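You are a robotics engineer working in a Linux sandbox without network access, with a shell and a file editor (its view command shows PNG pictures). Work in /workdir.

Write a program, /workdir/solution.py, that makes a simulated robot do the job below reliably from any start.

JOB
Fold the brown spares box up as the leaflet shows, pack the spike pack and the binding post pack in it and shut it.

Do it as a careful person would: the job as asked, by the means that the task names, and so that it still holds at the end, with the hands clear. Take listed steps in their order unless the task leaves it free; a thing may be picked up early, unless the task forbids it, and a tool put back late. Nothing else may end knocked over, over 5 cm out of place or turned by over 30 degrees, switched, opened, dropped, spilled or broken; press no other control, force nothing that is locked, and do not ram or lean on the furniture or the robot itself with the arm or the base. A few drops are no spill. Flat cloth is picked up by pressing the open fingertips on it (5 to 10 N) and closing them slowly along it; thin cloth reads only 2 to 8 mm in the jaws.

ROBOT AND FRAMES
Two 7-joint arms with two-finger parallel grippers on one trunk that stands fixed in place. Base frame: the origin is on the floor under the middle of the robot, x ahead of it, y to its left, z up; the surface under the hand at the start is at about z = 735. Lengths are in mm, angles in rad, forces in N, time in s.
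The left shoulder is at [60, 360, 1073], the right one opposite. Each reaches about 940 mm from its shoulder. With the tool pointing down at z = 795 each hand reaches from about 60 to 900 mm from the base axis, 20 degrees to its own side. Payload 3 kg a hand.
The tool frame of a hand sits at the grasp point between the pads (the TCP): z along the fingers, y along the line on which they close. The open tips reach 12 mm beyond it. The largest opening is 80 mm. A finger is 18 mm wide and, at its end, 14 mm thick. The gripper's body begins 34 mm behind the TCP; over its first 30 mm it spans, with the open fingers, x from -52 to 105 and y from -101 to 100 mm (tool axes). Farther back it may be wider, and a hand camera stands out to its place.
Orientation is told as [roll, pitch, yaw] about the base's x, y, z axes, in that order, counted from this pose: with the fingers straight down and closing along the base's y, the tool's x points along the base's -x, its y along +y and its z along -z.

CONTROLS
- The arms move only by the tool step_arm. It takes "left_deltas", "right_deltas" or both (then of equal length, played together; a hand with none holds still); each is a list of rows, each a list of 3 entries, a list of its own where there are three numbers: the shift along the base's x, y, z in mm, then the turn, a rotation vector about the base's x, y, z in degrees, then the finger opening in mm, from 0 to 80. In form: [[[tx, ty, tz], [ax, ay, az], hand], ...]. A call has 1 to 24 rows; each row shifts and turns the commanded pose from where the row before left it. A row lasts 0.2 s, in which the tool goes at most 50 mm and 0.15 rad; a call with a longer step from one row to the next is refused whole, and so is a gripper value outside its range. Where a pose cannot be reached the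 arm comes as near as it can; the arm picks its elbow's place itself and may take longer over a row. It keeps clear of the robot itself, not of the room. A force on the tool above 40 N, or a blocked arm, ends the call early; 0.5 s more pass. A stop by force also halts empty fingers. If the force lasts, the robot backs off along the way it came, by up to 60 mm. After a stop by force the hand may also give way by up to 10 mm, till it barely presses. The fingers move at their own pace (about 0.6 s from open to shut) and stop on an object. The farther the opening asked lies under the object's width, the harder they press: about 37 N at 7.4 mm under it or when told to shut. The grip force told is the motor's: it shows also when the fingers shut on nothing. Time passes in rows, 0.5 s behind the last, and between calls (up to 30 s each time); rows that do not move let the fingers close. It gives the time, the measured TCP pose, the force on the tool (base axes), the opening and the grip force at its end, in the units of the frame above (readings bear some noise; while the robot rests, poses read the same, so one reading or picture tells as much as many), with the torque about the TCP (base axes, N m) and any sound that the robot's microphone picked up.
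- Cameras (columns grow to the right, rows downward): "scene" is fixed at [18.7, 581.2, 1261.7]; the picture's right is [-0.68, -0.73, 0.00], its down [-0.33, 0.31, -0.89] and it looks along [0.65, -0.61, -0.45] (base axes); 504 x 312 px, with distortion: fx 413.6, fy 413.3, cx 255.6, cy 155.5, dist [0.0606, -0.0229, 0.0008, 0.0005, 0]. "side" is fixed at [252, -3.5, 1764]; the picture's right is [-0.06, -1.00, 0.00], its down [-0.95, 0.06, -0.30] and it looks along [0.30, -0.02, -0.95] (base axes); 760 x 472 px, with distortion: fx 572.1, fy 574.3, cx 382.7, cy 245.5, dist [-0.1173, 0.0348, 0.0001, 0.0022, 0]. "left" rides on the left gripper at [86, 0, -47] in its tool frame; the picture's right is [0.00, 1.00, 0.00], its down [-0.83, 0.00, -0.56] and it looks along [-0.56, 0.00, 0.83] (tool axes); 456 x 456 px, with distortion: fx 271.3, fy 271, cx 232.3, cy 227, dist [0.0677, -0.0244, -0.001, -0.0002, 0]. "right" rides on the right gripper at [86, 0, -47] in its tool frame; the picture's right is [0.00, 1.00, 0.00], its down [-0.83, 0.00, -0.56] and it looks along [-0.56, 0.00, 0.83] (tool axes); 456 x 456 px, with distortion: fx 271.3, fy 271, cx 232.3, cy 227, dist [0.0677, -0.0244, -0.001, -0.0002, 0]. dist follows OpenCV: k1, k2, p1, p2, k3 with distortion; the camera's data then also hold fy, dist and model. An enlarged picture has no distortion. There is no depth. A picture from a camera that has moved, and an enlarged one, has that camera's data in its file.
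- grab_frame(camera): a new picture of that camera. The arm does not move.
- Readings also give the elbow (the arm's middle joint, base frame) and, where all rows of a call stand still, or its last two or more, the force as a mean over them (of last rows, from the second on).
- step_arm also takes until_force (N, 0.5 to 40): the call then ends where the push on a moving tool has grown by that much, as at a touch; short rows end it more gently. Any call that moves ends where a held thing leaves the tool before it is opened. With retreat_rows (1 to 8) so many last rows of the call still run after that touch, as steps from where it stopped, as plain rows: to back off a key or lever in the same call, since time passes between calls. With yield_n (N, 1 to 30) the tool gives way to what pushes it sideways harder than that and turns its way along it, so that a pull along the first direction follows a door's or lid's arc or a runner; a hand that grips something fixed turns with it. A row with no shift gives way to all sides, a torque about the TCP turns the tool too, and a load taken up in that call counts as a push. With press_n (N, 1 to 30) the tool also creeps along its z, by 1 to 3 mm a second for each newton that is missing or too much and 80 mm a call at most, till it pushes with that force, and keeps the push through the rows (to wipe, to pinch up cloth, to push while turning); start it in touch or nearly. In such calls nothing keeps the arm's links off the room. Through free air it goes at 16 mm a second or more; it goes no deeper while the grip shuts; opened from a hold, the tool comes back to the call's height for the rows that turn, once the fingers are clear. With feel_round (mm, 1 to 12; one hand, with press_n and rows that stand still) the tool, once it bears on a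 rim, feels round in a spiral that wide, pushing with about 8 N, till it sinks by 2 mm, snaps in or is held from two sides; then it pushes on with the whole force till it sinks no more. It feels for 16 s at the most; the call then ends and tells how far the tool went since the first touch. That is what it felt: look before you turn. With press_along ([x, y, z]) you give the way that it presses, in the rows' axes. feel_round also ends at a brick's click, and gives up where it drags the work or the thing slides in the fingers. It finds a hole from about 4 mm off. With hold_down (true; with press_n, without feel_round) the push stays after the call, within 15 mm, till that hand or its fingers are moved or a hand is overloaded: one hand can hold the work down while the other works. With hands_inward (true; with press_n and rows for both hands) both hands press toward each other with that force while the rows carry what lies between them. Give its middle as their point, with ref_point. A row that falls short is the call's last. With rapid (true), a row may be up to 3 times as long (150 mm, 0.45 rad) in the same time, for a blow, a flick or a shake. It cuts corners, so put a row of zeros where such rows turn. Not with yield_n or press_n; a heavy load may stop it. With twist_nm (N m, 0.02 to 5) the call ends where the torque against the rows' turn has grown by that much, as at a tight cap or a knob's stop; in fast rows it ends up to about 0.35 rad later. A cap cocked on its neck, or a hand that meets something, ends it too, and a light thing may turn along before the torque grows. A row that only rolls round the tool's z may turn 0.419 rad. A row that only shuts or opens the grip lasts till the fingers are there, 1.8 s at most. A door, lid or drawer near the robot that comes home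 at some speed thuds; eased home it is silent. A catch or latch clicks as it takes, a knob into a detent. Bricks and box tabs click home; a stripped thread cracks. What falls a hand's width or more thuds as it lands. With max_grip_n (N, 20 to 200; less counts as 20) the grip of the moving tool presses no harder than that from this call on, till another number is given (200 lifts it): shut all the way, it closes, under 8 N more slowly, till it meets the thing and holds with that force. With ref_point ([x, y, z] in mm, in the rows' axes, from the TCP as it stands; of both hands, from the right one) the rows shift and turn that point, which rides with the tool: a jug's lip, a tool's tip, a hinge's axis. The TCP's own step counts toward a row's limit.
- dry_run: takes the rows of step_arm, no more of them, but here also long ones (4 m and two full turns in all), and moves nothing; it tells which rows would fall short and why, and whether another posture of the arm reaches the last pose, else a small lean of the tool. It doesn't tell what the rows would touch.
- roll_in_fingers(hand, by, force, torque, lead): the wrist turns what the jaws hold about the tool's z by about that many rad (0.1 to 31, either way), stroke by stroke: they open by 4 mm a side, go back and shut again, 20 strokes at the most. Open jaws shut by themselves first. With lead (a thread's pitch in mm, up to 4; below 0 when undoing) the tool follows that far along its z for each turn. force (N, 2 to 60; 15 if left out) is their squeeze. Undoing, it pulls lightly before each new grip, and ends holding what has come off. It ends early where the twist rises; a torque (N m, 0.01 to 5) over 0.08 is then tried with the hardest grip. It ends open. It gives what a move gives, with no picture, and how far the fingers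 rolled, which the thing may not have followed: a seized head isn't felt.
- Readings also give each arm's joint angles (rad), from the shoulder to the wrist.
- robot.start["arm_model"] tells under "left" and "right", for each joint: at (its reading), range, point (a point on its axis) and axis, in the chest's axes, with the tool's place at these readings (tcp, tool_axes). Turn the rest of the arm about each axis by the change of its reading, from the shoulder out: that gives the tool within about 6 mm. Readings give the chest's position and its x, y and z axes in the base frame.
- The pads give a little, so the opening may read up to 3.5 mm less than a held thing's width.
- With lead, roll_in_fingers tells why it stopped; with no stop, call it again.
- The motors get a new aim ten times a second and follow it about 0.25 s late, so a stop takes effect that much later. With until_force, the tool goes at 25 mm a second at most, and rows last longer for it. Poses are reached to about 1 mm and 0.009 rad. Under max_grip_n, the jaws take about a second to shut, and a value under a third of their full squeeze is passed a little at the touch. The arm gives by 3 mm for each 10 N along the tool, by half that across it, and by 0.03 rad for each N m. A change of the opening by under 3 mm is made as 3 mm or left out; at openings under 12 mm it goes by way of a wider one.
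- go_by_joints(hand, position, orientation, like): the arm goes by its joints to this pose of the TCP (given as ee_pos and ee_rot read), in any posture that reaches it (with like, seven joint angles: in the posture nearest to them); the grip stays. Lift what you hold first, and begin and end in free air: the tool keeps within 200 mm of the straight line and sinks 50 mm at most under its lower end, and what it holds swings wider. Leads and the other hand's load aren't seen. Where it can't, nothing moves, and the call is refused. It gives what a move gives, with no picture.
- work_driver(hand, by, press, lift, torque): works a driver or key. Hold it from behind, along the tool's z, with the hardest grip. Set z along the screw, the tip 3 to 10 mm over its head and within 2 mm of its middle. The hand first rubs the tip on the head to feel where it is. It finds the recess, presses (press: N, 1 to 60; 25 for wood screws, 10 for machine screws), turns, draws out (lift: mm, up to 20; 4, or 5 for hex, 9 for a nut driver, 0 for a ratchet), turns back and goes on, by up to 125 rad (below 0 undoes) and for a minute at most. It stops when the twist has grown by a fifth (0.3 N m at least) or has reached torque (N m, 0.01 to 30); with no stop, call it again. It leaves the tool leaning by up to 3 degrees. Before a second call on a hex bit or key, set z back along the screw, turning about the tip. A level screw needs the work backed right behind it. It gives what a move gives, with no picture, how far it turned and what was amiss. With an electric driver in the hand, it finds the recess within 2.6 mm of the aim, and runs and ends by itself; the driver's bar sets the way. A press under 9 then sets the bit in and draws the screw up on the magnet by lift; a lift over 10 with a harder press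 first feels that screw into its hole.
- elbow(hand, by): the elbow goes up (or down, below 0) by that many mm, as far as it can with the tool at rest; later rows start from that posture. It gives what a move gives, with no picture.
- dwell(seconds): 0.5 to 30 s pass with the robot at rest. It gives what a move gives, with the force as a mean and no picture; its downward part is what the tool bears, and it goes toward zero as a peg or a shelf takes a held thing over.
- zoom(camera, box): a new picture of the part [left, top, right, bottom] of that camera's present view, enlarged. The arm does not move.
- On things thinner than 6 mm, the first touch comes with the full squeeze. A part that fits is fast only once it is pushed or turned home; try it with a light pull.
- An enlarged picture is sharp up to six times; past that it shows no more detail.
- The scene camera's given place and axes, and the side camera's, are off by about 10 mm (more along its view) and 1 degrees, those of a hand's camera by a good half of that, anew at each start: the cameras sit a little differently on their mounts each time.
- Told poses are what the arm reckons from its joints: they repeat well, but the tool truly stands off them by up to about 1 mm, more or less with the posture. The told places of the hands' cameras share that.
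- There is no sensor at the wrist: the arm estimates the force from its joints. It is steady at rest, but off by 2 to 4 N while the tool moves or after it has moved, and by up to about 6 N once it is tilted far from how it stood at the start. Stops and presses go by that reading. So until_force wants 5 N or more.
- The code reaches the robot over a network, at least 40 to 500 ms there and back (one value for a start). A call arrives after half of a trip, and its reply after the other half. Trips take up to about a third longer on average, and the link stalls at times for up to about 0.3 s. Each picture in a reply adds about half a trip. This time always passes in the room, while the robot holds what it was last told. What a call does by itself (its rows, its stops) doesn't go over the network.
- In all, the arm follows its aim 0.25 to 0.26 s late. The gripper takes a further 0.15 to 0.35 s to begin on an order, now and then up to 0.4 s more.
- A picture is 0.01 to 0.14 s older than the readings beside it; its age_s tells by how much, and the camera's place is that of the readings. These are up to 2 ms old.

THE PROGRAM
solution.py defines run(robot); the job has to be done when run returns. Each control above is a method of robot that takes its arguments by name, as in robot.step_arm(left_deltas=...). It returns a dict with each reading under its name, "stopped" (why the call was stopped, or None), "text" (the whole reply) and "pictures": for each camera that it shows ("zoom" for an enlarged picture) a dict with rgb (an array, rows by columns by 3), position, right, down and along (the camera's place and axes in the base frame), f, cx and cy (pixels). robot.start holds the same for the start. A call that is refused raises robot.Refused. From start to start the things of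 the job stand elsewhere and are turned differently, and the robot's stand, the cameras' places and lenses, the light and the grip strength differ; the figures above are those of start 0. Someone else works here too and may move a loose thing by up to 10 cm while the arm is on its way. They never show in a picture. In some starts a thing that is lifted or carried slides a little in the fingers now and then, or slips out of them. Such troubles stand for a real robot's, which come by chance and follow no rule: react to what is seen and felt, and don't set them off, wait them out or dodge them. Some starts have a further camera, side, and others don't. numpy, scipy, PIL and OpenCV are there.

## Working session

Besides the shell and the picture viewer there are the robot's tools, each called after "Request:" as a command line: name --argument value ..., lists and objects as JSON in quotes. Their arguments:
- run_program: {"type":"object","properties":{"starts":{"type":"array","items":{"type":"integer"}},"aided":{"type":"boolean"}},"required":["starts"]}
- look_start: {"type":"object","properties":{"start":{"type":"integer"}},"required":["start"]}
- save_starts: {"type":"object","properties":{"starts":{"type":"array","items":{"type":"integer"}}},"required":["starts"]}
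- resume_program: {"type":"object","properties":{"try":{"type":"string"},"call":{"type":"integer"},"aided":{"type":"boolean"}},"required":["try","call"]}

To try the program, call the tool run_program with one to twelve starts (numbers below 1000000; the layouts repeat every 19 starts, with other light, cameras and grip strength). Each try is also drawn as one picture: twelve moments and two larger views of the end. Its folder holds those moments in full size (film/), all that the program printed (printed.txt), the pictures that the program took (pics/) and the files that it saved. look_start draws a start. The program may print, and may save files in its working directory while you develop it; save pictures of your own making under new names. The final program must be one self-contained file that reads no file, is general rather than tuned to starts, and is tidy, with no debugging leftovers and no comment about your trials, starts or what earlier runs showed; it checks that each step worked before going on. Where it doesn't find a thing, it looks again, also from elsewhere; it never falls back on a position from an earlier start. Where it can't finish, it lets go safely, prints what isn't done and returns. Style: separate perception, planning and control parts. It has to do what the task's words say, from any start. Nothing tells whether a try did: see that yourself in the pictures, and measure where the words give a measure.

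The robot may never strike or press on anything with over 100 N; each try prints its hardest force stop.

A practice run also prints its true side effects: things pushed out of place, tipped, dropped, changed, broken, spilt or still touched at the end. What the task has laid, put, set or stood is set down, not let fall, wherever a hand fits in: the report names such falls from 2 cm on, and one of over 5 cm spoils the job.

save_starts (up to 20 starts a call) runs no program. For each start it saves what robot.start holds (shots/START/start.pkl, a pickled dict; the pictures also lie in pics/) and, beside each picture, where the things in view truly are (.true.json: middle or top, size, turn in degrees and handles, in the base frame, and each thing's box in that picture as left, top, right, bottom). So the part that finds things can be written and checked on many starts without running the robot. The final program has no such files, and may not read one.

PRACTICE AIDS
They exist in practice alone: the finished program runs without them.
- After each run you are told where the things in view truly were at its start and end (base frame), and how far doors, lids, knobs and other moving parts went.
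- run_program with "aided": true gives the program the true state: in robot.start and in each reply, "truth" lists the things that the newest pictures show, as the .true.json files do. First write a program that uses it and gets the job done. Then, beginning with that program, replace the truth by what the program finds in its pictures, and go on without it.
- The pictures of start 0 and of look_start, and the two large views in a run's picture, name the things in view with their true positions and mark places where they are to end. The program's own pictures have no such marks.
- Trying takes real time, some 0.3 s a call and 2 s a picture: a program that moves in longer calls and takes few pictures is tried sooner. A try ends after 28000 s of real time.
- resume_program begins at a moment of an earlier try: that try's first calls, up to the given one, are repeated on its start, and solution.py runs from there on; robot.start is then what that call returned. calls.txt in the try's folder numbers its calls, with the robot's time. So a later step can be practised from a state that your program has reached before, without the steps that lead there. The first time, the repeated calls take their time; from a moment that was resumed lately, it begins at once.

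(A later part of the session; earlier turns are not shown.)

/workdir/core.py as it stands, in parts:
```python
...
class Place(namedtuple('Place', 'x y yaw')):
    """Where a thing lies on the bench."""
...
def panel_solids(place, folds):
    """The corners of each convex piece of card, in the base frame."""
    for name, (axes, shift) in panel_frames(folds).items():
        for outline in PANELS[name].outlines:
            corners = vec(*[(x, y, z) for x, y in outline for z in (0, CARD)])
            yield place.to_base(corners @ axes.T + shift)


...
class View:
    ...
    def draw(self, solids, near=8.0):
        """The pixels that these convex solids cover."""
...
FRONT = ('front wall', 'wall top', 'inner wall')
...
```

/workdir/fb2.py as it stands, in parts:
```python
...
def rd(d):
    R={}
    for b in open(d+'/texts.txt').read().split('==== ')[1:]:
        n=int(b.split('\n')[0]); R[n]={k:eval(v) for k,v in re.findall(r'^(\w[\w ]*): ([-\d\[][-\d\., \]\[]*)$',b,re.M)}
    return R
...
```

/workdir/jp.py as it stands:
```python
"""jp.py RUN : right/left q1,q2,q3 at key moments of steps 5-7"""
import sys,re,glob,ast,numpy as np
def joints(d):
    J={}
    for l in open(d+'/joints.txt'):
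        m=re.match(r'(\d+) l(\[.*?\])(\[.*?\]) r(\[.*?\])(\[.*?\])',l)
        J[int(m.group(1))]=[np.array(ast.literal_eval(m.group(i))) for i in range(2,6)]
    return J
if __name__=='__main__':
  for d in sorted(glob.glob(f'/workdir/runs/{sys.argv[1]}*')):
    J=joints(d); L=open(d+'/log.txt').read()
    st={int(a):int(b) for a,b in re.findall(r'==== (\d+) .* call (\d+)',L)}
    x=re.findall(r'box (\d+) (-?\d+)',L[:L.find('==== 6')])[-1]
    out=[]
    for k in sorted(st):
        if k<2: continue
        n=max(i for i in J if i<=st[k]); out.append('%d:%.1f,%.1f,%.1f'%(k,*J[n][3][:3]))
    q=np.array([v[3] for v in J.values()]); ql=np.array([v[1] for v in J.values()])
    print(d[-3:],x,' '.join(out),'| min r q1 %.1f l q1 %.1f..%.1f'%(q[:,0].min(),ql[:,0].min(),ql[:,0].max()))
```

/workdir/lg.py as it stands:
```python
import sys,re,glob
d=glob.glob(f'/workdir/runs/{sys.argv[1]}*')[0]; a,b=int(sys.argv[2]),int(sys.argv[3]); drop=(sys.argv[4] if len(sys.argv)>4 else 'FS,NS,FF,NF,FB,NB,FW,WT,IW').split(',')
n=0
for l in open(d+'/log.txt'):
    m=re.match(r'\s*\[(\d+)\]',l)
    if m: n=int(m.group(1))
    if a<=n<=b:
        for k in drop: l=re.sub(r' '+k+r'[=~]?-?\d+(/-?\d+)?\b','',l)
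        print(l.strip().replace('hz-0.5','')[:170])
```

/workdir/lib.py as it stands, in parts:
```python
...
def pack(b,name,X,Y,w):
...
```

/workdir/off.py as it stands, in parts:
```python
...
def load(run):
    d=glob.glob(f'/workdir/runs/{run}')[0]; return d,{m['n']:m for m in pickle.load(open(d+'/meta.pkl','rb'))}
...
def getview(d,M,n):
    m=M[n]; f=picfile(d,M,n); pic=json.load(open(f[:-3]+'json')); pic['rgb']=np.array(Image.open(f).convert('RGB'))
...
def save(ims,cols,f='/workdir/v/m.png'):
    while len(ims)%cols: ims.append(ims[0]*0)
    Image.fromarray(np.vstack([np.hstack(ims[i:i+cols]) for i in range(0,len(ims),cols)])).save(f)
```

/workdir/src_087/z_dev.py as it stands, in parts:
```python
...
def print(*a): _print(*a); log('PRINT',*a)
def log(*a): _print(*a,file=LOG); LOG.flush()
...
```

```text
truly, at the end (base frame, mm): brown spares box middle [545.0, 1.0, 736.0], turned 179.0 degrees; spike pack middle [576.0, 20.0, 749.0], turned -92.0 degrees; brown spares box inside top [545.0, -1.0, 738.0], turned 179.0 degrees; binding post pack middle [513.0, -31.0, 749.0], turned -91.0 degrees; brown spares box right front ear middle [484.0, 85.0, 762.0], turned to 89.6 degrees (shut 90.0, open 0.0); brown spares box wall top middle [546.0, 84.0, 788.0], turned to 86.0 degrees (shut 90.0, open 0.0); brown spares box right side middle [454.0, 2.0, 762.0], turned to 89.7 degrees (shut 90.0, open 0.0); brown spares box right lid wing middle [458.0, -3.0, 764.0], turned to 88.8 degrees (shut 90.0, open 0.0); brown spares box front wall middle [546.0, 87.0, 762.0], turned to 89.5 degrees (shut 90.0, open 0.0); brown spares box inner wall middle [546.0, 80.0, 763.0], turned to 93.2 degrees (shut 90.0, open 0.0); brown spares box lid flap middle [546.0,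 76.0, 760.0], turned to 85.1 degrees (shut 90.0, open 0.0); brown spares box lid middle [545.0, -6.0, 784.0], turned to 94.6 degrees (shut 90.0, open 0.0); brown spares box left front ear middle [608.0, 83.0, 762.0], turned to 89.6 degrees (shut 90.0, open 0.0); brown spares box right back ear middle [481.0, -82.0, 762.0], turned to 89.5 degrees (shut 90.0, open 0.0); brown spares box back wall middle [544.0, -87.0, 762.0], turned to 87.7 degrees (shut 90.0, open 0.0); brown spares box left lid wing middle [629.0, -5.0, 764.0], turned to 98.2 degrees (shut 90.0, open 0.0)
truly, parts that move: brown spares box left side turns from 90 (shut) to 0 (open) degrees: -0 at the start, -0 to 159.6 on the way, 89.9 at the end; brown spares box left back ear turns from 90 (shut) to 0 (open) degrees: 0 at the start, -69 to 149.7 on the way, 89.5 at the end; brown spares box left front ear turns from 90 (shut) to 0 (open) degrees: -0 at the start, -68.7 to 143.5 on the way, 89.6 at the end; brown spares box back wall turns from 90 (shut) to 0 (open) degrees: -0 at the start, -1 to 91.3 on the way, 87.7 at the end; brown spares box front wall turns from 90 (shut) to 0 (open) degrees: -0 at the start, -0.6 to 90.6 on the way, 89.5 at the end; brown spares box left lid wing turns from 90 (shut) to 0 (open) degrees: 0 at the start, 0 to 165.1 on the way, 98.2 at the end; brown spares box wall top turns from 90 (shut) to 0 (open) degrees: -0 at the start, -0.4 to 98.3 on the way, 86 at the end; brown spares box inner wall turns from 90 (shut) to 0 (open) degrees: -0 at the start, -1.6 to 108.9 on the way, 93.2 at the end
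folding the near side: the arm does not get there
packing the spike pack: the spike pack is not in the fingers
DONE 934.0

start 269: the program ran to its end; ended at 1191 s after 602 calls; force stops 1, the hardest at 40 N; side effects: none; picture: runs/087_start269/film.png
truly, at the start (base frame, mm): brown spares box middle [588.0, -169.0, 736.0], turned -178.0 degrees; spike pack middle [704.0, 99.0, 746.0], turned -17.0 degrees; brown spares box inside top [588.0, -170.0, 738.0], turned -178.0 degrees; binding post pack middle [493.0, 144.0, 746.0], turned 16.0 degrees; cherry diffuser block middle [655.0, 445.0, 775.0], turned -86.0 degrees; oak diffuser block middle [530.0, 445.0, 760.0], turned -85.0 degrees; brown spares box right back ear middle [476.0, -285.0, 736.0], turned to 0.0 degrees (shut 90.0, open 0.0); brown spares box right side middle [471.0, -173.0, 736.0], turned to 0.0 degrees (shut 90.0, open 0.0); brown spares box inner wall middle [582.0, 1.0, 736.0], turned to -0.0 degrees (shut 90.0, open 0.0); brown spares box back wall middle [593.0, -281.0, 736.0], turned to -0.0 degrees (shut 90.0, open 0.0); brown spares box right lid wing middle [490.0, -395.0, 736.0], turned to 0.0 degrees (shut 90.0, open 0.0); brown spares box wall top middle [583.0, -28.0, 736.0], turned to -0.0 degrees (shut 90.0, open 0.0); leaflet middle [861.0, 50.0, 868.0], turned 90.0 degrees; oak diffuser block middle [530.0, 525.0, 780.0], turned -90.0 degrees; walnut diffuser block middle [655.0, 525.0, 765.0], turned -89.0 degrees; brown spares box right front ear middle [467.0, -61.0, 736.0], turned to -0.0 degrees (shut 90.0, open 0.0)
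truly, at the end (base frame, mm): brown spares box middle [543.0, -107.0, 736.0], turned 179.0 degrees; spike pack middle [574.0, -83.0, 749.0], turned -91.0 degrees; brown spares box inside top [543.0, -109.0, 738.0], turned 179.0 degrees; binding post pack middle [493.0, 144.0, 746.0], turned 16.0 degrees; brown spares box wall top middle [544.0, -24.0, 788.0], turned to 85.3 degrees (shut 90.0, open 0.0); brown spares box inner wall middle [544.0, -28.0, 763.0], turned to 93.9 degrees (shut 90.0, open 0.0); brown spares box front wall middle [544.0, -20.0, 762.0], turned to 89.5 degrees (shut 90.0, open 0.0); brown spares box right front ear middle [482.0, -23.0, 762.0], turned to 89.6 degrees (shut 90.0, open 0.0); brown spares box left front ear middle [607.0, -25.0, 763.0], turned to 89.6 degrees (shut 90.0, open 0.0); brown spares box right side middle [451.0, -106.0, 762.0], turned to 89.9 degrees (shut 90.0, open 0.0); brown spares box left side middle [635.0, -108.0, 762.0], turned to 88.9 degrees (shut 90.0, open 0.0); brown spares box lid flap middle [540.0, -365.0, 885.0], turned to 57.9 degrees (shut 90.0, open 0.0); brown spares box right back ear middle [479.0, -191.0, 762.0], turned to 87.4 degrees (shut 90.0, open 0.0); brown spares box left back ear middle [605.0, -192.0, 763.0], turned to 87.8 degrees (shut 90.0, open 0.0); brown spares box back wall middle [542.0, -214.0, 752.0], turned to 37.4 degrees (shut 90.0, open 0.0); brown spares box lid middle [541.0, -300.0, 816.0], turned to -1.2 degrees (shut 90.0, open 0.0)
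truly, parts that move: brown spares box right back ear turns from 90 (shut) to 0 (open) degrees: 0 at the start, -71.4 to 148.8 on the way, 87.4 at the end; brown spares box right side turns from 90 (shut) to 0 (open) degrees: 0 at the start, 0 to 160.2 on the way, 89.9 at the end; brown spares box inner wall turns from 90 (shut) to 0 (open) degrees: -0 at the start, -0.3 to 109.6 on the way, 93.9 at the end; brown spares box back wall turns from 90 (shut) to 0 (open) degrees: -0 at the start, -0.8 to 91.2 on the way, 37.4 at the end; brown spares box right lid wing turns from 90 (shut) to 0 (open) degrees: 0 at the start, 0 to 161 on the way, 91.6 at the end; brown spares box wall top turns from 90 (shut) to 0 (open) degrees: -0 at the start, -0.4 to 98.3 on the way, 85.3 at the end; brown spares box right front ear turns from 90 (shut) to 0 (open) degrees: -0 at the start, -71 to 146 on the way, 89.6 at the end; brown spares box front wall turns from 90 (shut) to 0 (open) degrees: -0 at the start, -0.1 to 90.6 on the way, 89.5 at the end
folding the flap: stopped in row 12 (left hand): the force on the tool passed its limit at 40 N (the readings are from after the stop); the commanded pose is now the measured one
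FAILED in 8 pack the two packs: packing the spike pack: no success in 6 tries

start 273: the program ran to its end; ended at 798 s after 406 calls; force stops 1, the hardest at 40 N; side effects: none; picture: runs/087_start273/film.png
truly, at the start (base frame, mm): brown spares box middle [565.0, -260.0, 736.0], turned 156.0 degrees; spike pack middle [511.0, 108.0, 746.0], turned -12.0 degrees; brown spares box inside top [564.0, -262.0, 738.0], turned 156.0 degrees; binding post pack middle [592.0, 2.0, 746.0], turned 55.0 degrees; brown spares box right back ear middle [412.0, -315.0, 736.0], turned to 0.0 degrees (shut 90.0, open 0.0); brown spares box right lid wing middle [376.0, -420.0, 736.0], turned to 0.0 degrees (shut 90.0, open 0.0); brown spares box back wall middle [519.0, -363.0, 736.0], turned to -0.0 degrees (shut 90.0, open 0.0); brown spares box lid middle [475.0, -461.0, 736.0], turned to 0.0 degrees (shut 90.0, open 0.0); brown spares box right side middle [458.0, -213.0, 736.0], turned to 0.0 degrees (shut 90.0, open 0.0); brown spares box right front ear middle [504.0, -110.0, 736.0], turned to -0.0 degrees (shut 90.0, open 0.0); brown spares box lid flap middle [434.0, -554.0, 736.0], turned to 0.0 degrees (shut 90.0, open 0.0); brown spares box left lid wing middle [572.0, -507.0, 736.0], turned to 0.0 degrees (shut 90.0, open 0.0); brown spares box left back ear middle [626.0, -410.0, 736.0], turned to 0.0 degrees (shut 90.0, open 0.0); brown spares box inner wall middle [634.0, -105.0, 736.0], turned to -0.0 degrees (shut 90.0, open 0.0); brown spares box wall top middle [622.0, -131.0, 736.0], turned to -0.0 degrees (shut 90.0, open 0.0); brown spares box front wall middle [610.0, -158.0, 736.0], turned to -0.0 degrees (shut 90.0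, open 0.0)
truly, at the end (base frame, mm): brown spares box middle [545.0, -96.0, 736.0], turned 179.0 degrees; spike pack middle [578.0, -77.0, 749.0], turned -92.0 degrees; brown spares box inside top [545.0, -97.0, 738.0], turned 179.0 degrees; binding post pack middle [514.0, -126.0, 749.0], turned -91.0 degrees; brown spares box right front ear middle [484.0, -11.0, 762.0], turned to 89.6 degrees (shut 90.0, open 0.0); brown spares box wall top middle [547.0, -12.0, 788.0], turned to 87.5 degrees (shut 90.0, open 0.0); brown spares box right side middle [453.0, -94.0, 762.0], turned to 89.8 degrees (shut 90.0, open 0.0); brown spares box right lid wing middle [461.0, -98.0, 765.0], turned to 97.7 degrees (shut 90.0, open 0.0); brown spares box front wall middle [547.0, -9.0, 762.0], turned to 89.4 degrees (shut 90.0, open 0.0); brown spares box inner wall middle [547.0, -16.0, 763.0], turned to 91.7 degrees (shut 90.0, open 0.0); brown spares box lid flap middle [546.0, -20.0, 761.0], turned to 85.4 degrees (shut 90.0, open 0.0); brown spares box lid middle [545.0, -103.0, 785.0], turned to 94.4 degrees (shut 90.0, open 0.0); brown spares box left front ear middle [609.0, -13.0, 762.0], turned to 89.6 degrees (shut 90.0, open 0.0); brown spares box right back ear middle [480.0, -178.0, 762.0], turned to 89.5 degrees (shut 90.0, open 0.0); brown spares box back wall middle [543.0, -183.0, 762.0], turned to 87.7 degrees (shut 90.0, open 0.0); brown spares box left lid wing middle [631.0, -102.0, 765.0], turned to 93.4 degrees (shut 90.0, open 0.0)
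truly, parts that move: brown spares box right back ear turns from 90 (shut) to 0 (open) degrees: 0 at the start, -72.1 to 150.3 on the way, 89.5 at the end; brown spares box right lid wing turns from 90 (shut) to 0 (open) degrees: 0 at the start, 0 to 166.5 on the way, 97.7 at the end; brown spares box back wall turns from 90 (shut) to 0 (open) degrees: -0 at the start, -0.9 to 91.2 on the way, 87.7 at the end; brown spares box lid turns from 90 (shut) to 0 (open) degrees: 0 at the start, -1.2 to 94.4 on the way, 94.4 at the end; brown spares box right side turns from 90 (shut) to 0 (open) degrees: 0 at the start, 0 to 160.4 on the way, 89.8 at the end; brown spares box right front ear turns from 90 (shut) to 0 (open) degrees: -0 at the start, -71.8 to 143.7 on the way, 89.6 at the end; brown spares box lid flap turns from 90 (shut) to 0 (open) degrees: 0 at the start, 0 to 114 on the way, 85.4 at the end; brown spares box left lid wing turns from 90 (shut) to 0 (open) degrees: 0 at the start, 0 to 164 on the way, 93.4 at the end
laying out: stopped in row 24 (right hand): the force on the tool passed its limit at 40 N (the readings are from after the stop); the commanded pose is now the measured one
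DONE 796.0

start 275: the program ran to its end; ended at 991 s after 445 calls; force stops 0; side effects: none; picture: runs/087_start275/film.png
truly, at the start (base frame, mm): brown spares box middle [496.0, -193.0, 736.0], turned -169.0 degrees; spike pack middle [636.0, 62.0, 746.0], turned -97.0 degrees; brown spares box inside top [496.0, -195.0, 738.0], turned -169.0 degrees; binding post pack middle [552.0, 176.0, 746.0], turned 32.0 degrees; brown spares box back wall middle [516.0, -304.0, 736.0], turned to -0.0 degrees (shut 90.0, open 0.0); brown spares box lid middle [536.0, -409.0, 736.0], turned to 0.0 degrees (shut 90.0, open 0.0); brown spares box left back ear middle [631.0, -282.0, 736.0], turned to 0.0 degrees (shut 90.0, open 0.0); oak diffuser block middle [530.0, 395.0, 760.0], turned -85.0 degrees; brown spares box right back ear middle [401.0, -325.0, 736.0], turned to 0.0 degrees (shut 90.0, open 0.0); cherry diffuser block middle [655.0, 395.0, 775.0], turned -86.0 degrees; brown spares box left lid wing middle [641.0, -392.0, 736.0], turned to 0.0 degrees (shut 90.0, open 0.0); brown spares box right lid wing middle [431.0, -432.0, 736.0], turned to 0.0 degrees (shut 90.0, open 0.0); brown spares box left side middle [611.0, -172.0, 736.0], turned to 0.0 degrees (shut 90.0, open 0.0); brown spares box right side middle [380.0, -215.0, 736.0], turned to 0.0 degrees (shut 90.0, open 0.0); brown spares box lid flap middle [555.0, -509.0, 736.0], turned to 0.0 degrees (shut 90.0, open 0.0); oak diffuser block middle [530.0, 475.0, 780.0], turned -90.0 degrees
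truly, at the end (base frame, mm): brown spares box middle [538.0, -102.0, 736.0], turned 179.0 degrees; spike pack middle [570.0, -83.0, 749.0], turned -92.0 degrees; brown spares box inside top [538.0, -104.0, 738.0], turned 179.0 degrees; binding post pack middle [508.0, -132.0, 749.0], turned -91.0 degrees; brown spares box right front ear middle [478.0, -17.0, 762.0], turned to 89.6 degrees (shut 90.0, open 0.0); brown spares box wall top middle [540.0, -18.0, 788.0], turned to 87.0 degrees (shut 90.0, open 0.0); brown spares box right side middle [447.0, -100.0, 762.0], turned to 90.2 degrees (shut 90.0, open 0.0); brown spares box right lid wing middle [451.0, -105.0, 764.0], turned to 89.4 degrees (shut 90.0, open 0.0); brown spares box front wall middle [540.0, -15.0, 762.0], turned to 89.4 degrees (shut 90.0, open 0.0); brown spares box inner wall middle [540.0, -22.0, 763.0], turned to 92.2 degrees (shut 90.0, open 0.0); brown spares box lid flap middle [540.0, -27.0, 760.0], turned to 85.1 degrees (shut 90.0, open 0.0); brown spares box lid middle [538.0, -109.0, 784.0], turned to 94.7 degrees (shut 90.0, open 0.0); brown spares box left front ear middle [602.0, -20.0, 762.0], turned to 89.6 degrees (shut 90.0, open 0.0); brown spares box right back ear middle [474.0, -184.0, 762.0], turned to 89.5 degrees (shut 90.0, open 0.0); brown spares box back wall middle [536.0, -190.0, 762.0], turned to 87.7 degrees (shut 90.0, open 0.0); brown spares box left lid wing middle [625.0, -108.0, 764.0], turned to 92.1 degrees (shut 90.0, open 0.0)
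truly, parts that move: brown spares box back wall turns from 90 (shut) to 0 (open) degrees: -0 at the start, -1.1 to 91.2 on the way, 87.7 at the end; brown spares box lid turns from 90 (shut) to 0 (open) degrees: 0 at the start, -1 to 94.7 on the way, 94.7 at the end; brown spares box left back ear turns from 90 (shut) to 0 (open) degrees: 0 at the start, -65.3 to 148.2 on the way, 89.5 at the end; brown spares box right back ear turns from 90 (shut) to 0 (open) degrees: 0 at the start, -72.7 to 147.7 on the way, 89.5 at the end; brown spares box left lid wing turns from 90 (shut) to 0 (open) degrees: 0 at the start, 0 to 163.7 on the way, 92.1 at the end; brown spares box right lid wing turns from 90 (shut) to 0 (open) degrees: 0 at the start, 0 to 163.6 on the way, 89.4 at the end; brown spares box left side turns from 90 (shut) to 0 (open) degrees: 0 at the start, 0 to 158.7 on the way, 90 at the end; brown spares box right side turns from 90 (shut) to 0 (open) degrees: 0 at the start, 0 to 160.6 on the way, 90.2 at the end
packing the binding post pack: the binding post pack is not in the fingers
DONE 988.7

start 279: the program ran to its end; ended at 939 s after 385 calls; force stops 0; side effects: none; picture: runs/087_start279/film.png
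truly, at the start (base frame, mm): brown spares box middle [591.0, -16.0, 736.0], turned -176.0 degrees; spike pack middle [731.0, 188.0, 746.0], turned 151.0 degrees; brown spares box inside top [591.0, -17.0, 738.0], turned -176.0 degrees; binding post pack middle [606.0, 299.0, 746.0], turned 28.0 degrees; brown spares box lid middle [605.0, -234.0, 736.0], turned to 0.0 degrees (shut 90.0, open 0.0); brown spares box back wall middle [598.0, -128.0, 736.0], turned to -0.0 degrees (shut 90.0, open 0.0); brown spares box left lid wing middle [712.0, -231.0, 736.0], turned to 0.0 degrees (shut 90.0, open 0.0); brown spares box left back ear middle [715.0, -120.0, 736.0], turned to 0.0 degrees (shut 90.0, open 0.0); brown spares box right lid wing middle [498.0, -244.0, 736.0], turned to 0.0 degrees (shut 90.0, open 0.0); brown spares box lid flap middle [611.0, -337.0, 736.0], turned to 0.0 degrees (shut 90.0, open 0.0); brown spares box right back ear middle [481.0, -134.0, 736.0], turned to 0.0 degrees (shut 90.0, open 0.0); brown spares box inner wall middle [580.0, 154.0, 736.0], turned to -0.0 degrees (shut 90.0, open 0.0); oak diffuser block middle [630.0, 495.0, 760.0], turned -85.0 degrees; brown spares box wall top middle [582.0, 125.0, 736.0], turned to -0.0 degrees (shut 90.0, open 0.0); brown spares box right front ear middle [467.0, 89.0, 736.0], turned to -0.0 degrees (shut 90.0, open 0.0); brown spares box left side middle [708.0, -8.0, 736.0], turned to 0.0 degrees (shut 90.0, open 0.0)
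truly, at the end (base frame, mm): brown spares box middle [584.0, -11.0, 736.0], turned 179.0 degrees; spike pack middle [619.0, 9.0, 749.0], turned 88.0 degrees; brown spares box inside top [584.0, -13.0, 738.0], turned 179.0 degrees; binding post pack middle [553.0, -41.0, 749.0], turned -91.0 degrees; brown spares box right front ear middle [524.0, 74.0, 762.0], turned to 89.6 degrees (shut 90.0, open 0.0); brown spares box wall top middle [586.0, 73.0, 788.0], turned to 86.1 degrees (shut 90.0, open 0.0); brown spares box right side middle [493.0, -9.0, 762.0], turned to 89.8 degrees (shut 90.0, open 0.0); brown spares box right lid wing middle [500.0, -13.0, 765.0], turned to 97.5 degrees (shut 90.0, open 0.0); brown spares box front wall middle [586.0, 76.0, 762.0], turned to 89.5 degrees (shut 90.0, open 0.0); brown spares box inner wall middle [586.0, 69.0, 763.0], turned to 93.1 degrees (shut 90.0, open 0.0); brown spares box lid flap middle [586.0, 64.0, 761.0], turned to 85.5 degrees (shut 90.0, open 0.0); brown spares box lid middle [584.0, -18.0, 785.0], turned to 94.3 degrees (shut 90.0, open 0.0); brown spares box left front ear middle [648.0, 71.0, 762.0], turned to 89.6 degrees (shut 90.0, open 0.0); brown spares box right back ear middle [520.0, -93.0, 762.0], turned to 89.5 degrees (shut 90.0, open 0.0); brown spares box back wall middle [583.0, -98.0, 762.0], turned to 87.7 degrees (shut 90.0, open 0.0); brown spares box left lid wing middle [670.0, -17.0, 765.0], turned to 95.1 degrees (shut 90.0, open 0.0)
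truly, parts that move: brown spares box lid turns from 90 (shut) to 0 (open) degrees: 0 at the start, -1 to 94.3 on the way, 94.3 at the end; brown spares box back wall turns from 90 (shut) to 0 (open) degrees: -0 at the start, -0.8 to 91.2 on the way, 87.7 at the end; brown spares box left lid wing turns from 90 (shut) to 0 (open) degrees: 0 at the start, 0 to 163.7 on the way, 95.1 at the end; brown spares box left back ear turns from 90 (shut) to 0 (open) degrees: 0 at the start, -41.7 to 147.6 on the way, 89.5 at the end; brown spares box right lid wing turns from 90 (shut) to 0 (open) degrees: 0 at the start, 0 to 165.7 on the way, 97.5 at the end; brown spares box lid flap turns from 90 (shut) to 0 (open) degrees: 0 at the start, 0 to 113.8 on the way, 85.5 at the end; brown spares box right back ear turns from 90 (shut) to 0 (open) degrees: 0 at the start, -70.1 to 147.3 on the way, 89.5 at the end; brown spares box inner wall turns from 90 (shut) to 0 (open) degrees: -0 at the start, -0.1 to 108.3 on the way, 93.1 at the end
DONE 935.0
```

```bash
cd /workdir; for s in 271 290; do n=$(grep -B4 "PRINT locking" runs/087_start$s/log.txt | grep -o '^ *\[[0-9]*\]' | tail -1 | tr -d ' []'); python3 lg.py 087_start$s $((n-7)) $((n+12)) FS,NS,FF,NF,FB,NB | cut -c1-150; grep "^$n " runs/087_start$s/joints.txt; done
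```

```text
[186] 398s L(1,157,18.1) F2,12,15 w62 g5 | WT=18 IW=15 | box 507 -203 2.8
[187] 400s L(1,168,24.2) F1,2,-1 w60 g0 | WT=3 | box 507 -203 2.8
[188] 402s L(0,168,24.5) F1,2,-1 w80 g0 | WT=3 | box 507 -203 2.8
[189] 403s L(0,167,21.9) F1,1,-1 w69 g0 | WT=3 | box 507 -203 2.8
[190] 405s L(1,159,3.1) F2,4,-0 w70 g1 | WT=3 | box 507 -203 2.8
[191] 410s L(4,108,90.8) F0,2,-2 w70 g1 | FW=44 WT=20 IW=8 | box 510 -206 1.2
[192] 416s L(19,38,86.4) F1,4,0 w70 g1 | FW=90 WT=18 IW=6 | box 511 -207 0.4
[193] 419s L(20,23,77.2) F-0,3,3 w70 g1 | FW=90 WT=40 IW=12 | box 511 -207 0.6
!! left hand out of reach, approached as far as the arm can: row 6 (row 6: the arm would meet the other arm; short by 3.0 mm and 0.0 rad)
PRINT locking the front wall: the arm does not get there
[194] 420s L(22,21,107.8) F1,1,-1 w69 g0 | FW=48 WT=17 | box 510 -206 1.4
[195] 421s L(23,21,110.0) F-0,2,-1 w69 g0 | FW=48 WT=17 | box 509 -205 1.7
[196] 423s R(-91,-58,27.9) F1,-0,1 w27 g0 | FW=48 WT=17 | box 508 -204 2.6
[197] 424s R(-91,-58,90.5) F-2,-1,1 w27 g0 | FW=48 WT=17 | box 508 -204 2.6
[198] 425s R(-92,-58,109.7) F-2,-1,2 w27 g0 | FW=48 WT=17 | box 508 -204 2.6
[199] 428s R(-92,-57,110.4) F-3,-1,1 w51 g0 | FW=48 WT=17 | box 508 -204 2.6
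[200] 428s R(-92,-58,110.7) F-2,-1,1 w51 g0 | FW=48 WT=17 | box 508 -204 2.6
[201] 430s L(32,31,117.3) F1,1,1 w79 g0 R(-91,-66,114.7) F-1,-2,0 w80 g0 | FW=48 WT=17 | box 508 -204 2.6
!! stopped in row 3 (right hand): the force on the tool passed its limit at 44 N (the readings are from after the stop) (hand on the other arm); the c
PRINT FAILED in 4 roll the front wall over and lock its tabs: stopped in row 3 (right hand): the force on the tool passed its limit at 44 N (the readi
193 l[368.0, 258.1, 1108.0][0.073, 1.382, 1.267, 1.377, -1.321, 1.321, 1.44] r[229.0, -354.9, 1352.1][-0.182, 0.304, 0.443, 2.693, 1.059, 0.206, -2.41]
[153] 383s L(-1,156,18.8) F1,8,14 w63 g6 | WT=18 IW=15 | box 513 -204 1.9
[154] 385s L(-2,168,24.6) F0,-1,1 w60 g0 | WT=3 | box 513 -205 1.9
[155] 387s L(-2,168,24.6) F0,-1,1 w80 g0 | WT=3 | box 513 -205 1.9
[156] 389s L(-1,167,22.1) F-2,-0,0 w70 g0 | WT=3 | box 513 -205 1.9
[157] 391s L(-2,158,3.6) F-0,3,0 w70 g2 | WT=3 | box 513 -205 1.7
[158] 397s L(1,107,90.4) F-1,1,0 w70 g0 | FW=45 WT=17 IW=8 | box 515 -208 0.4
[159] 403s L(16,39,86.6) F0,3,3 w70 g1 | FW=90 WT=17 IW=7 | box 517 -209 -0.4
[160] 406s L(17,24,76.8) F-0,2,5 w70 g2 | FW=91 WT=40 IW=12 | box 516 -209 -0.3
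!! left hand out of reach, approached as far as the arm can: row 6 (row 6: the arm would meet the other arm; short by 3.0 mm and 0.0 rad)
PRINT locking the front wall: the arm does not get there
[161] 407s L(18,22,107.8) F1,-1,0 w70 g0 | FW=49 WT=17 | box 515 -208 0.3
[162] 408s L(18,22,110.3) F-0,1,0 w70 g0 | FW=49 WT=17 | box 515 -207 0.6
[163] 411s R(-92,-55,27.6) F0,0,2 w27 g0 | FW=49 WT=17 | box 513 -205 1.7
[164] 412s R(-93,-56,89.9) F-4,-0,-2 w27 g0 | FW=49 WT=17 | box 513 -205 1.7
[165] 414s R(-95,-56,109.8) F-6,-1,-2 w27 g0 | FW=49 WT=17 | box 513 -205 1.7
[166] 416s R(-94,-56,109.5) F-6,-1,-2 w51 g0 | FW=49 WT=17 | box 513 -205 1.7
[167] 418s R(-94,-55,110.6) F-6,-1,-3 w51 g0 | FW=49 WT=17 | box 513 -205 1.7
[168] 419s L(28,28,116.4) F1,0,-0 w80 g0 R(-93,-63,115.5) F-0,-1,2 w80 g0 | FW=49 WT=17 | box 513 -205 1.7
!! stopped in row 3 (right hand): the force on the tool passed its limit at 40 N (the readings are from after the stop); the commanded pose is now the
PRINT FAILED in 4 roll the front wall over and lock its tabs: stopped in row 3 (right hand): the force on the tool passed its limit at 40 N (the readi
160 l[371.0, 260.9, 1081.9][0.058, 1.496, 1.391, 1.353, -1.454, 1.417, 1.429] r[233.1, -364.0, 1350.0][-0.258, 0.323, 0.517, 2.691, 1.018, 0.178, -2.367]
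```

```bash
cd /workdir; awk '/==== 8/{f=1} f' runs/087_start269/log.txt | grep -E "LOOK|pack" | sed -e 's/FS.*BW/BW/' | head -24 | cut -c1-150
```

```text
==== 8 pack the two packs call 332
    pack 334 spike [704. 100. -18.] miss 0.9 ([704.0, 99.0, 746.0], -17.0)
    pack 336 spike [704. 100. -17.] miss 0.8 ([704.0, 99.0, 746.0], -17.0)
  [348] LOOK l at 541 -107 -0.2 err -0.1 0.4 -0.1 q 0.97 BW36/38 LID2/-1 FL58/58 FWG93/92 NWG92/92
    pack 351 bindi [493. 144.  15.] miss 1.7 ([493.0, 144.0, 746.0], 16.0)
    pack 353 bindi [493. 145.  16.] miss 1.6 ([493.0, 144.0, 746.0], 16.0)
    pack 357 bindi [492. 144.  15.] miss 2.9 ([493.0, 144.0, 746.0], 16.0)
    pack 359 spike [577. -92. -90.] miss 3.8 ([574.0, -90.0, 749.0], -90.0)
    pack 359 bindi [493. 144.  15.] miss 2.3 ([493.0, 144.0, 746.0], 16.0)
    pack 361 spike [574. -94. -90.] miss 2.6 ([574.0, -90.0, 749.0], -90.0)
    pack 363 spike [573. -95.  90.] miss 2.8 ([574.0, -90.0, 749.0], -90.0)
  [375] LOOK l at 542 -107 -0.5 err 0.0 0.5 -0.3 q 0.96 BW34/38 LID4/-1 FL58/58 FWG93/92 NWG92/92
    pack 378 bindi [493. 144.  15.] miss 1.7 ([493.0, 144.0, 746.0], 16.0)
    pack 380 bindi [493. 145.  16.] miss 1.6 ([493.0, 144.0, 746.0], 16.0)
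    pack 384 bindi [492. 145.  15.] miss 2.7 ([493.0, 144.0, 746.0], 16.0)
    pack 386 spike [576. -84. -89.] miss 3.9 ([572.0, -82.0, 749.0], 89.0)
    pack 386 bindi [493. 143.  15.] miss 2.5 ([493.0, 144.0, 746.0], 16.0)
    pack 391 bindi [493. 144.  16.] miss 1.7 ([493.0, 144.0, 746.0], 16.0)
    pack 397 bindi [492. 144.  14.] miss 3.0 ([493.0, 144.0, 746.0], 16.0)
    pack 399 spike [576. -84.  90.] miss 3.8 ([572.0, -82.0, 749.0], 89.0)
    pack 399 bindi [493. 144.  15.] miss 2.3 ([493.0, 144.0, 746.0], 16.0)
    pack 401 spike [571. -87.  89.] miss 2.7 ([572.0, -82.0, 749.0], 89.0)
    pack 403 spike [572. -88.  90.] miss 2.8 ([572.0, -82.0, 749.0], 89.0)
  [415] LOOK l at 542 -107 -0.5 err 0.3 0.4 -0.3 q 0.95 BW34/38 LID4/-1 FL58/58 FWG93/92 NWG92/92
```

```bash
cd /workdir; cat > fw.py <<'E'
import sys,re,glob,numpy as np
from jp import joints
from fb2 import rd
for d in sorted(sum([glob.glob(f'/workdir/runs/{a}*') for a in sys.argv[1:]],[])):
    J=joints(d); X=rd(d); L=open(d+'/log.txt').read(); i=L.find('==== 4'); ls=L[i:].split('\n')
    for k,l in enumerate(ls):
        m=re.match(r'\s*\[(\d+)\] \d+s L\((\S+?),(\S+?),(\S+?)\).*FW=(\d+) WT=(\d+).*box (\S+) (\S+) (\S+)',l)
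        if m and int(m[5])>=88 and int(m[6])>30:
            n=int(m[1]); x=X[n]
            print(d[-12:-9],d[-3:],'!!' if '!!' in ls[k+1] else '  ','box',m[7],m[8],m[9],'L-R',np.round(np.array(x['left_ee_pos'])-x['right_ee_pos']),'Lel',J[n][0].round(),'Lq',J[n][1].round(1)[[0,2,4,6]],'Rel',J[n][2].round()[:2],'Rq',J[n][3].round(1)[[4,5,6]]); break
E
python3 fw.py 087 083 2>&1 | grep -v "^FS\|^NS\|^IW\|^FL\|WG" | sed -e 's/\. / /g; s/  */ /g'
```

```text
083 210 box 634 -99 1.2 L-R [109 82 38.] Lel [ 317 202 1198.] Lq [ 0.5 0.2 -0.2 0.8] Rel [ 297 -377.] Rq [ 0.1 0.2 -1.5]
083 213 box 507 -273 -2.3 L-R [110 78 40.] Lel [ 266 122 1159.] Lq [ 0.8 0.2 -0.2 1 ] Rel [ 211 -477.] Rq [-0 0.1 -1.8]
083 214 box 500 -207 3.6 L-R [107 81 38.] Lel [ 246 136 1220.] Lq [ 0.9 -0 0 1 ] Rel [ 232 -476.] Rq [-0.5 0.1 -1.3]
083 224 box 496 -201 -1.9 L-R [113 75 39.] Lel [ 339 227 1177.] Lq [ 0.2 0.8 -0.9 1.3] Rel [ 236 -405.] Rq [ 0.7 0 -2.1]
083 225 box 543 -112 -0.7 L-R [113 77 38.] Lel [ 287 202 1247.] Lq [ 0.5 0.2 -0.2 0.9] Rel [ 265 -369.] Rq [ 0.4 0.1 -1.7]
083 229 box 646 -96 -2.1 L-R [111 76 39.] Lel [ 320 201 1192.] Lq [ 0.5 0.2 -0.2 0.7] Rel [ 301 -374.] Rq [ 0 0.2 -1.4]
083 232 box 515 -271 -1.7 L-R [112 78 38.] Lel [ 264 119 1155.] Lq [ 0.8 0.1 -0.1 1 ] Rel [ 202 -527.] Rq [-0.7 0.2 -1.3]
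083 233 !! box 498 -206 2.3 L-R [110 80 40.] Lel [ 372 265 1064.] Lq [ 0 1.4 -1.5 1.5] Rel [ 226 -358.] Rq [ 1 0.2 -2.4]
083 243 box 501 -204 -2.9 L-R [111 77 40.] Lel [ 334 222 1186.] Lq [ 0.3 0.8 -0.8 1.3] Rel [ 239 -412.] Rq [ 0.7 0 -2.1]
083 244 box 544 -113 -0.8 L-R [114 77 39.] Lel [ 292 208 1245.] Lq [ 0.5 0.3 -0.3 0.9] Rel [ 266 -371.] Rq [ 0.4 0 -1.7]
087 267 box 625 -118 0.5 L-R [111 80 38.] Lel [ 319 197 1188.] Lq [ 0.5 0.2 -0.2 0.8] Rel [ 291 -392.] Rq [ 0 0.2 -1.5]
087 268 box 545 -13 -4.6 L-R [120 69 37.] Lel [ 263 219 1286.] Lq [ 0.6 0 -0 0.6] Rel [ 286 -330.] Rq [-0.2 0 -0.9]
087 269 box 549 -174 -1.6 L-R [111 79 39.] Lel [ 330 218 1191.] Lq [ 0.3 0.6 -0.6 1.2] Rel [ 255 -397.] Rq [ 0.5 0.1 -1.9]
087 271 !! box 511 -207 0.6 L-R [111 86 50.] Lel [ 368 258 1108.] Lq [ 0.1 1.3 -1.3 1.4] Rel [ 229 -355.] Rq [ 1.1 0.2 -2.4]
087 273 box 554 -233 -4.6 L-R [114 75 38.] Lel [ 323 177 1135.] Lq [ 0.4 0.7 -0.7 1.1] Rel [ 243 -428.] Rq [ 0.3 0.1 -1.9]
087 275 box 547 -198 0.8 L-R [110 80 40.] Lel [ 367 249 1089.] Lq [ 0.1 1.3 -1.4 1.4] Rel [ 246 -369.] Rq [ 0.8 0.2 -2.2]
087 279 box 591 -19 -0.5 L-R [113 78 37.] Lel [ 295 234 1261.] Lq [ 0.4 0.1 -0.2 0.7] Rel [ 292 -329.] Rq [ 0.1 0.1 -1.3]
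087 281 box 512 -200 -0.9 L-R [113 76 39.] Lel [ 339 221 1170.] Lq [ 0.3 0.8 -0.9 1.3] Rel [ 239 -404.] Rq [ 0.6 0.1 -2 ]
087 289 box 519 -257 -1.6 L-R [114 74 40.] Lel [ 317 166 1126.] Lq [ 0.5 0.8 -0.8 1.2] Rel [ 227 -444.] Rq [ 0.4 0.1 -2 ]
087 290 !! box 516 -209 -0.3 L-R [110 83 50.] Lel [ 371 261 1082.] Lq [ 0.1 1.4 -1.5 1.4] Rel [ 233 -364.] Rq [ 1 0.2 -2.4]
087 300 box 516 -198 -0.1 L-R [112 76 39.] Lel [ 341 223 1169.] Lq [ 0.3 0.8 -0.9 1.3] Rel [ 240 -398.] Rq [ 0.6 0.1 -2.1]
```

```bash
cd /workdir; awk '/PRINT locking/{f=1} f' runs/087_start270/log.txt | grep -E "LOOK|PRINT|!!" | sed -e 's/FS[0-9/]* NS[0-9/]* FF[0-9/]* NF[0-9/]* FB[0-9/]* NB[0-9/]*//' | head -16 | cut -c1-170; ls runs/087_start269/pics | grep -E "^3(4[0-9]|5[0-9]|6[0-3])"; cat ctx.py
```

```text
PRINT locking the front wall: the arm does not get there
  [218] LOOK lr at 512 -253 0.6 err 0.5 -0.6 -0.0 q 0.86 0.86 
  [220] LOOK r at 512 -254 0.9 err 0.5 -1.8 0.2 q 0.87 
  [227] LOOK l at 512 -253 0.6 err -0.1 -0.2 -0.1 q 0.82 
    !! left hand out of reach, approached as far as the arm can: row 3 (row 3: the arm would meet the other arm; short by 3.0 mm and 0.0 rad)
PRINT locking the front wall: the arm does not get there
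  [248] LOOK lr at 515 -254 0.7 err 0.3 -1.1 -0.0 q 0.70 0.70 
  [250] LOOK r at 514 -252 1.0 err 0.1 0.7 0.3 q 0.85 
  [257] LOOK l at 514 -252 1.0 err -1.0 0.9 0.2 q 0.34 0.20 0.21 
PRINT locking the front wall: the box is not where and how it was expected
  [265] LOOK lr at 517 -253 0.7 err 0.4 -1.0 -0.0 q 0.71 0.71 
  [267] LOOK r at 516 -250 1.0 err 0.1 1.2 0.3 q 0.83 
  [274] LOOK l at 516 -250 1.0 err -0.3 0.9 -0.1 q 0.34 0.16 0.20 
PRINT locking the front wall: the box is not where and how it was expected
  [282] LOOK lr at 517 -252 1.1 err 0.6 -0.8 -0.0 q 0.69 0.75 
  [284] LOOK r at 516 -253 1.6 err 0.0 -2.0 0.5 q 0.76 
341_right.json
341_right.png
351_right.json
351_right.png
361_right.json
361_right.png
import sys,re,glob
# python3 ctx.py run pattern before after keep
d=glob.glob(f'/workdir/runs/{sys.argv[1]}')[0]; L=open(d+'/log.txt').read().split('\n'); b,a=int(sys.argv[3]),int(sys.argv[4]); keep=sys.argv[5].split(',')
for i,l in enumerate(L):
    if re.search(sys.argv[2],l):
        for ln in L[max(i-b,0):i+a+1]:
            ln=re.sub(r' (FS|NS|FF|NF|FB|NB|FW|WT|IW|BW|LID|FL|FWG|NWG)[=~]?-?\d+(/-?\d+)?',lambda m:m.group(0) if m.group(1) in keep else '',ln.strip())
            print(ln.replace('the force on the tool passed its limit at','').replace('(the readings are from after the stop)','').replace('; the commanded pose is now the measured one','').replace(' | box',' |')[:140])
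        print(); 
        if len(sys.argv)<=6: break
```

```bash
cd /workdir; python3 lg.py 087_start270 245 257 FS,NS,FF,NF,FB,NB | cut -c1-130; ls runs/087_start269/pics | sed 's/\..*//' | uniq | tr '\n' ' ' | tail -c 900; echo; grep -n "grab_frame" runs/087_start269/calls.txt | sed -n '60,75p' | cut -c1-100
```

```text
[245] 483s R(-94,-58,111.4) F-5,-0,-0 w51 g0 | FW=46 WT=10 IW=2 | box 514 -252 0.7
[246] 486s L(-1,140,170.2) F2,1,-2 w80 g0 R(-0,-225,191.8) F-0,1,2 w80 g0 | FW=46 WT=10 IW=2 | box 514 -252 0.7
[248] LOOK lr at 515 -254 0.7 err 0.3 -1.1 -0.0 q 0.70 0.70
[249] 489s R(-95,-57,109.2) F-0,1,1 w45 g0 | FW=46 WT=10 IW=2 | box 514 -252 0.7
[250] LOOK r at 514 -252 1.0 err 0.1 0.7 0.3 q 0.85
[251] 490s R(-95,-55,39.5) F-1,0,4 w45 g0 | FW=46 WT=10 IW=2 | box 514 -252 0.7
[252] 491s R(-91,-54,28.8) F-1,-0,2 w45 g0 | FW=46 WT=10 IW=2 | box 514 -252 0.7
[253] 493s R(-91,-54,28.7) F-1,-0,2 w17 g0 | FW=46 WT=10 IW=2 | box 514 -252 0.7
[254] 496s R(-92,-54,28.7) F-1,-0,2 w3 g18 | FW=46 WT=10 IW=2 | box 515 -253 0.8
[255] 497s R(-91,-54,28.6) F-3,1,17 w3 g19 | FW=46 WT=10 IW=2 | box 515 -253 0.8
[256] 500s L(-1,170,119.8) F0,-0,0 w66 g0 | FW=46 WT=10 IW=2 | box 515 -253 0.8
[257] LOOK l at 514 -252 1.0 err -1.0 0.9 0.2 q 0.34 0.20 0.21
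PRINT locking the front wall: the box is not where and how it was expected
1_right 361_right 381_left 383_left 385_left 397_left 400_left 402_left 404_left 407_left 409_left 411_left 413_left 425_left 428_left 430_left 432_left 434_left 437_left 439_left 442_left 444_left 446_left 448_left 450_left 452_left 454_left 466_left 470_left 472_left 474_left 476_left 478_left 480_left 482_left 494_left 497_left 500_left 502_left 504_left 506_left 508_left 511_left 513_left 515_left 517_left 519_left 521_left 524_left 526_left 528_left 530_left 532_left 535_left 538_left 540_left 542_left 544_left 546_left 548_left 551_left 553_left 555_left 557_left 559_left 561_left 564_left 566_left 569_left 571_left 573_left 575_left 578_left 580_left 582_left 584_left 586_left 588_left 590_left 602_left 605_left 607_left 610_left 612_left 614_left 616_left 619_left 621_left 623_left 625_left 627_left 629_left 632_left 634_left 636_left 638_left 640_left 642_left 644_left 657_left 
378:378 851.5 s grab_frame
380:380 853.5 s grab_frame
382:382 855.9 s grab_frame
384:384 858.8 s grab_frame
386:386 862.2 s grab_frame
388:388 865.9 s grab_frame
391:391 871.3 s grab_frame
393:393 874.0 s grab_frame
395:395 877.0 s grab_frame
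397:397 880.0 s grab_frame
399:399 882.4 s grab_frame
401:401 886.2 s grab_frame
403:403 887.5 s grab_frame
415:415 907.0 s grab_frame
418:418 912.1 s grab_frame
420:420 914.8 s grab_frame
```

```bash
cd /workdir; cat off.py; cat mont.py
```

```text
# offline access to a run's views
import pickle,glob,json,numpy as np,cv2
from PIL import Image
import core
from core import *
def load(run):
    d=glob.glob(f'/workdir/runs/{run}')[0]; return d,{m['n']:m for m in pickle.load(open(d+'/meta.pkl','rb'))}
def picfile(d,M,n):
    k=sorted(M).index(n); fs=sorted(f for f in glob.glob(d+'/pics/*_left.png')+glob.glob(d+'/pics/*_right.png') if not f.split('/')[-1].startswith('000'))
    fs.sort(key=lambda f:int(f.split('/')[-1].split('_')[0])); fs=fs[len(fs)-len(M):]
    return fs[k]
def getview(d,M,n):
    m=M[n]; f=picfile(d,M,n); pic=json.load(open(f[:-3]+'json')); pic['rgb']=np.array(Image.open(f).convert('RGB'))
    c=Camera(); last=[x for x in M.values() if x['hand']==m['hand']][-1]; c.mount=last['mount']; c.cast=m['cast']; c.card_tone=m.get('card_tone',.56)
    v=View(c,pic,list(m['solids'])); v.raw=pic['rgb']; return v
def save(ims,cols,f='/workdir/v/m.png'):
    while len(ims)%cols: ims.append(ims[0]*0)
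    Image.fromarray(np.vstack([np.hstack(ims[i:i+cols]) for i in range(0,len(ims),cols)])).save(f)
import sys
from PIL import Image, ImageDraw
def mont(files,out,cols=2,scale=1.0,label=True):
    ims=[Image.open(f).convert('RGB') for f in files]
    ims=[im.resize((int(im.width*scale),int(im.height*scale)),Image.LANCZOS) for im in ims]
    w=max(i.width for i in ims);h=max(i.height for i in ims)
    rows=(len(ims)+cols-1)//cols
    W=Image.new('RGB',(w*cols,h*rows))
    for i,im in enumerate(ims):
        if label: ImageDraw.Draw(im).text((3,3),files[i].split('/')[-1],fill=(255,255,0))
        W.paste(im,((i%cols)*w,(i//cols)*h))
    W.save(out)
if __name__=='__main__':
    mont(sys.argv[3:],'/workdir/v/m.png',int(sys.argv[1]),float(sys.argv[2]))
```

```bash
cd /workdir; python3 - <<'E'
from off import *
d,M=load('087_start269'); ims=[]
v=getview(d,M,348); ims.append(v.rgb.astype(np.uint8)); ims.append(np.dstack([v.pack['spike pack']*255,v.clear*90,v.card*90]).astype(np.uint8))
print(v.camera.cast,v.camera.card_tone)
d,M=load('087_start270'); v=getview(d,M,257); m=M[257]
im=v.rgb.astype(np.uint8).copy(); cov=v.draw(panel_solids(Place(*m['place']),m['folds']))
cs,_=cv2.findContours(cov.astype(np.uint8),cv2.RETR_LIST,cv2.CHAIN_APPROX_NONE); cv2.drawContours(im,cs,-1,(0,255,0),1); ims.append(im)
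print({k:(round(m['folds'][k]),m['doubt'][k],m['tf'].get(k)) for k in FRONT})
save(ims,3)
E
```

```text
[-0.00273037  0.01557112] 0.6499999761581421
{'front wall': (50, 0.0, 45.6), 'wall top': (10, 0.0, 10.4), 'inner wall': (6, 0.0, 1.6)}
```

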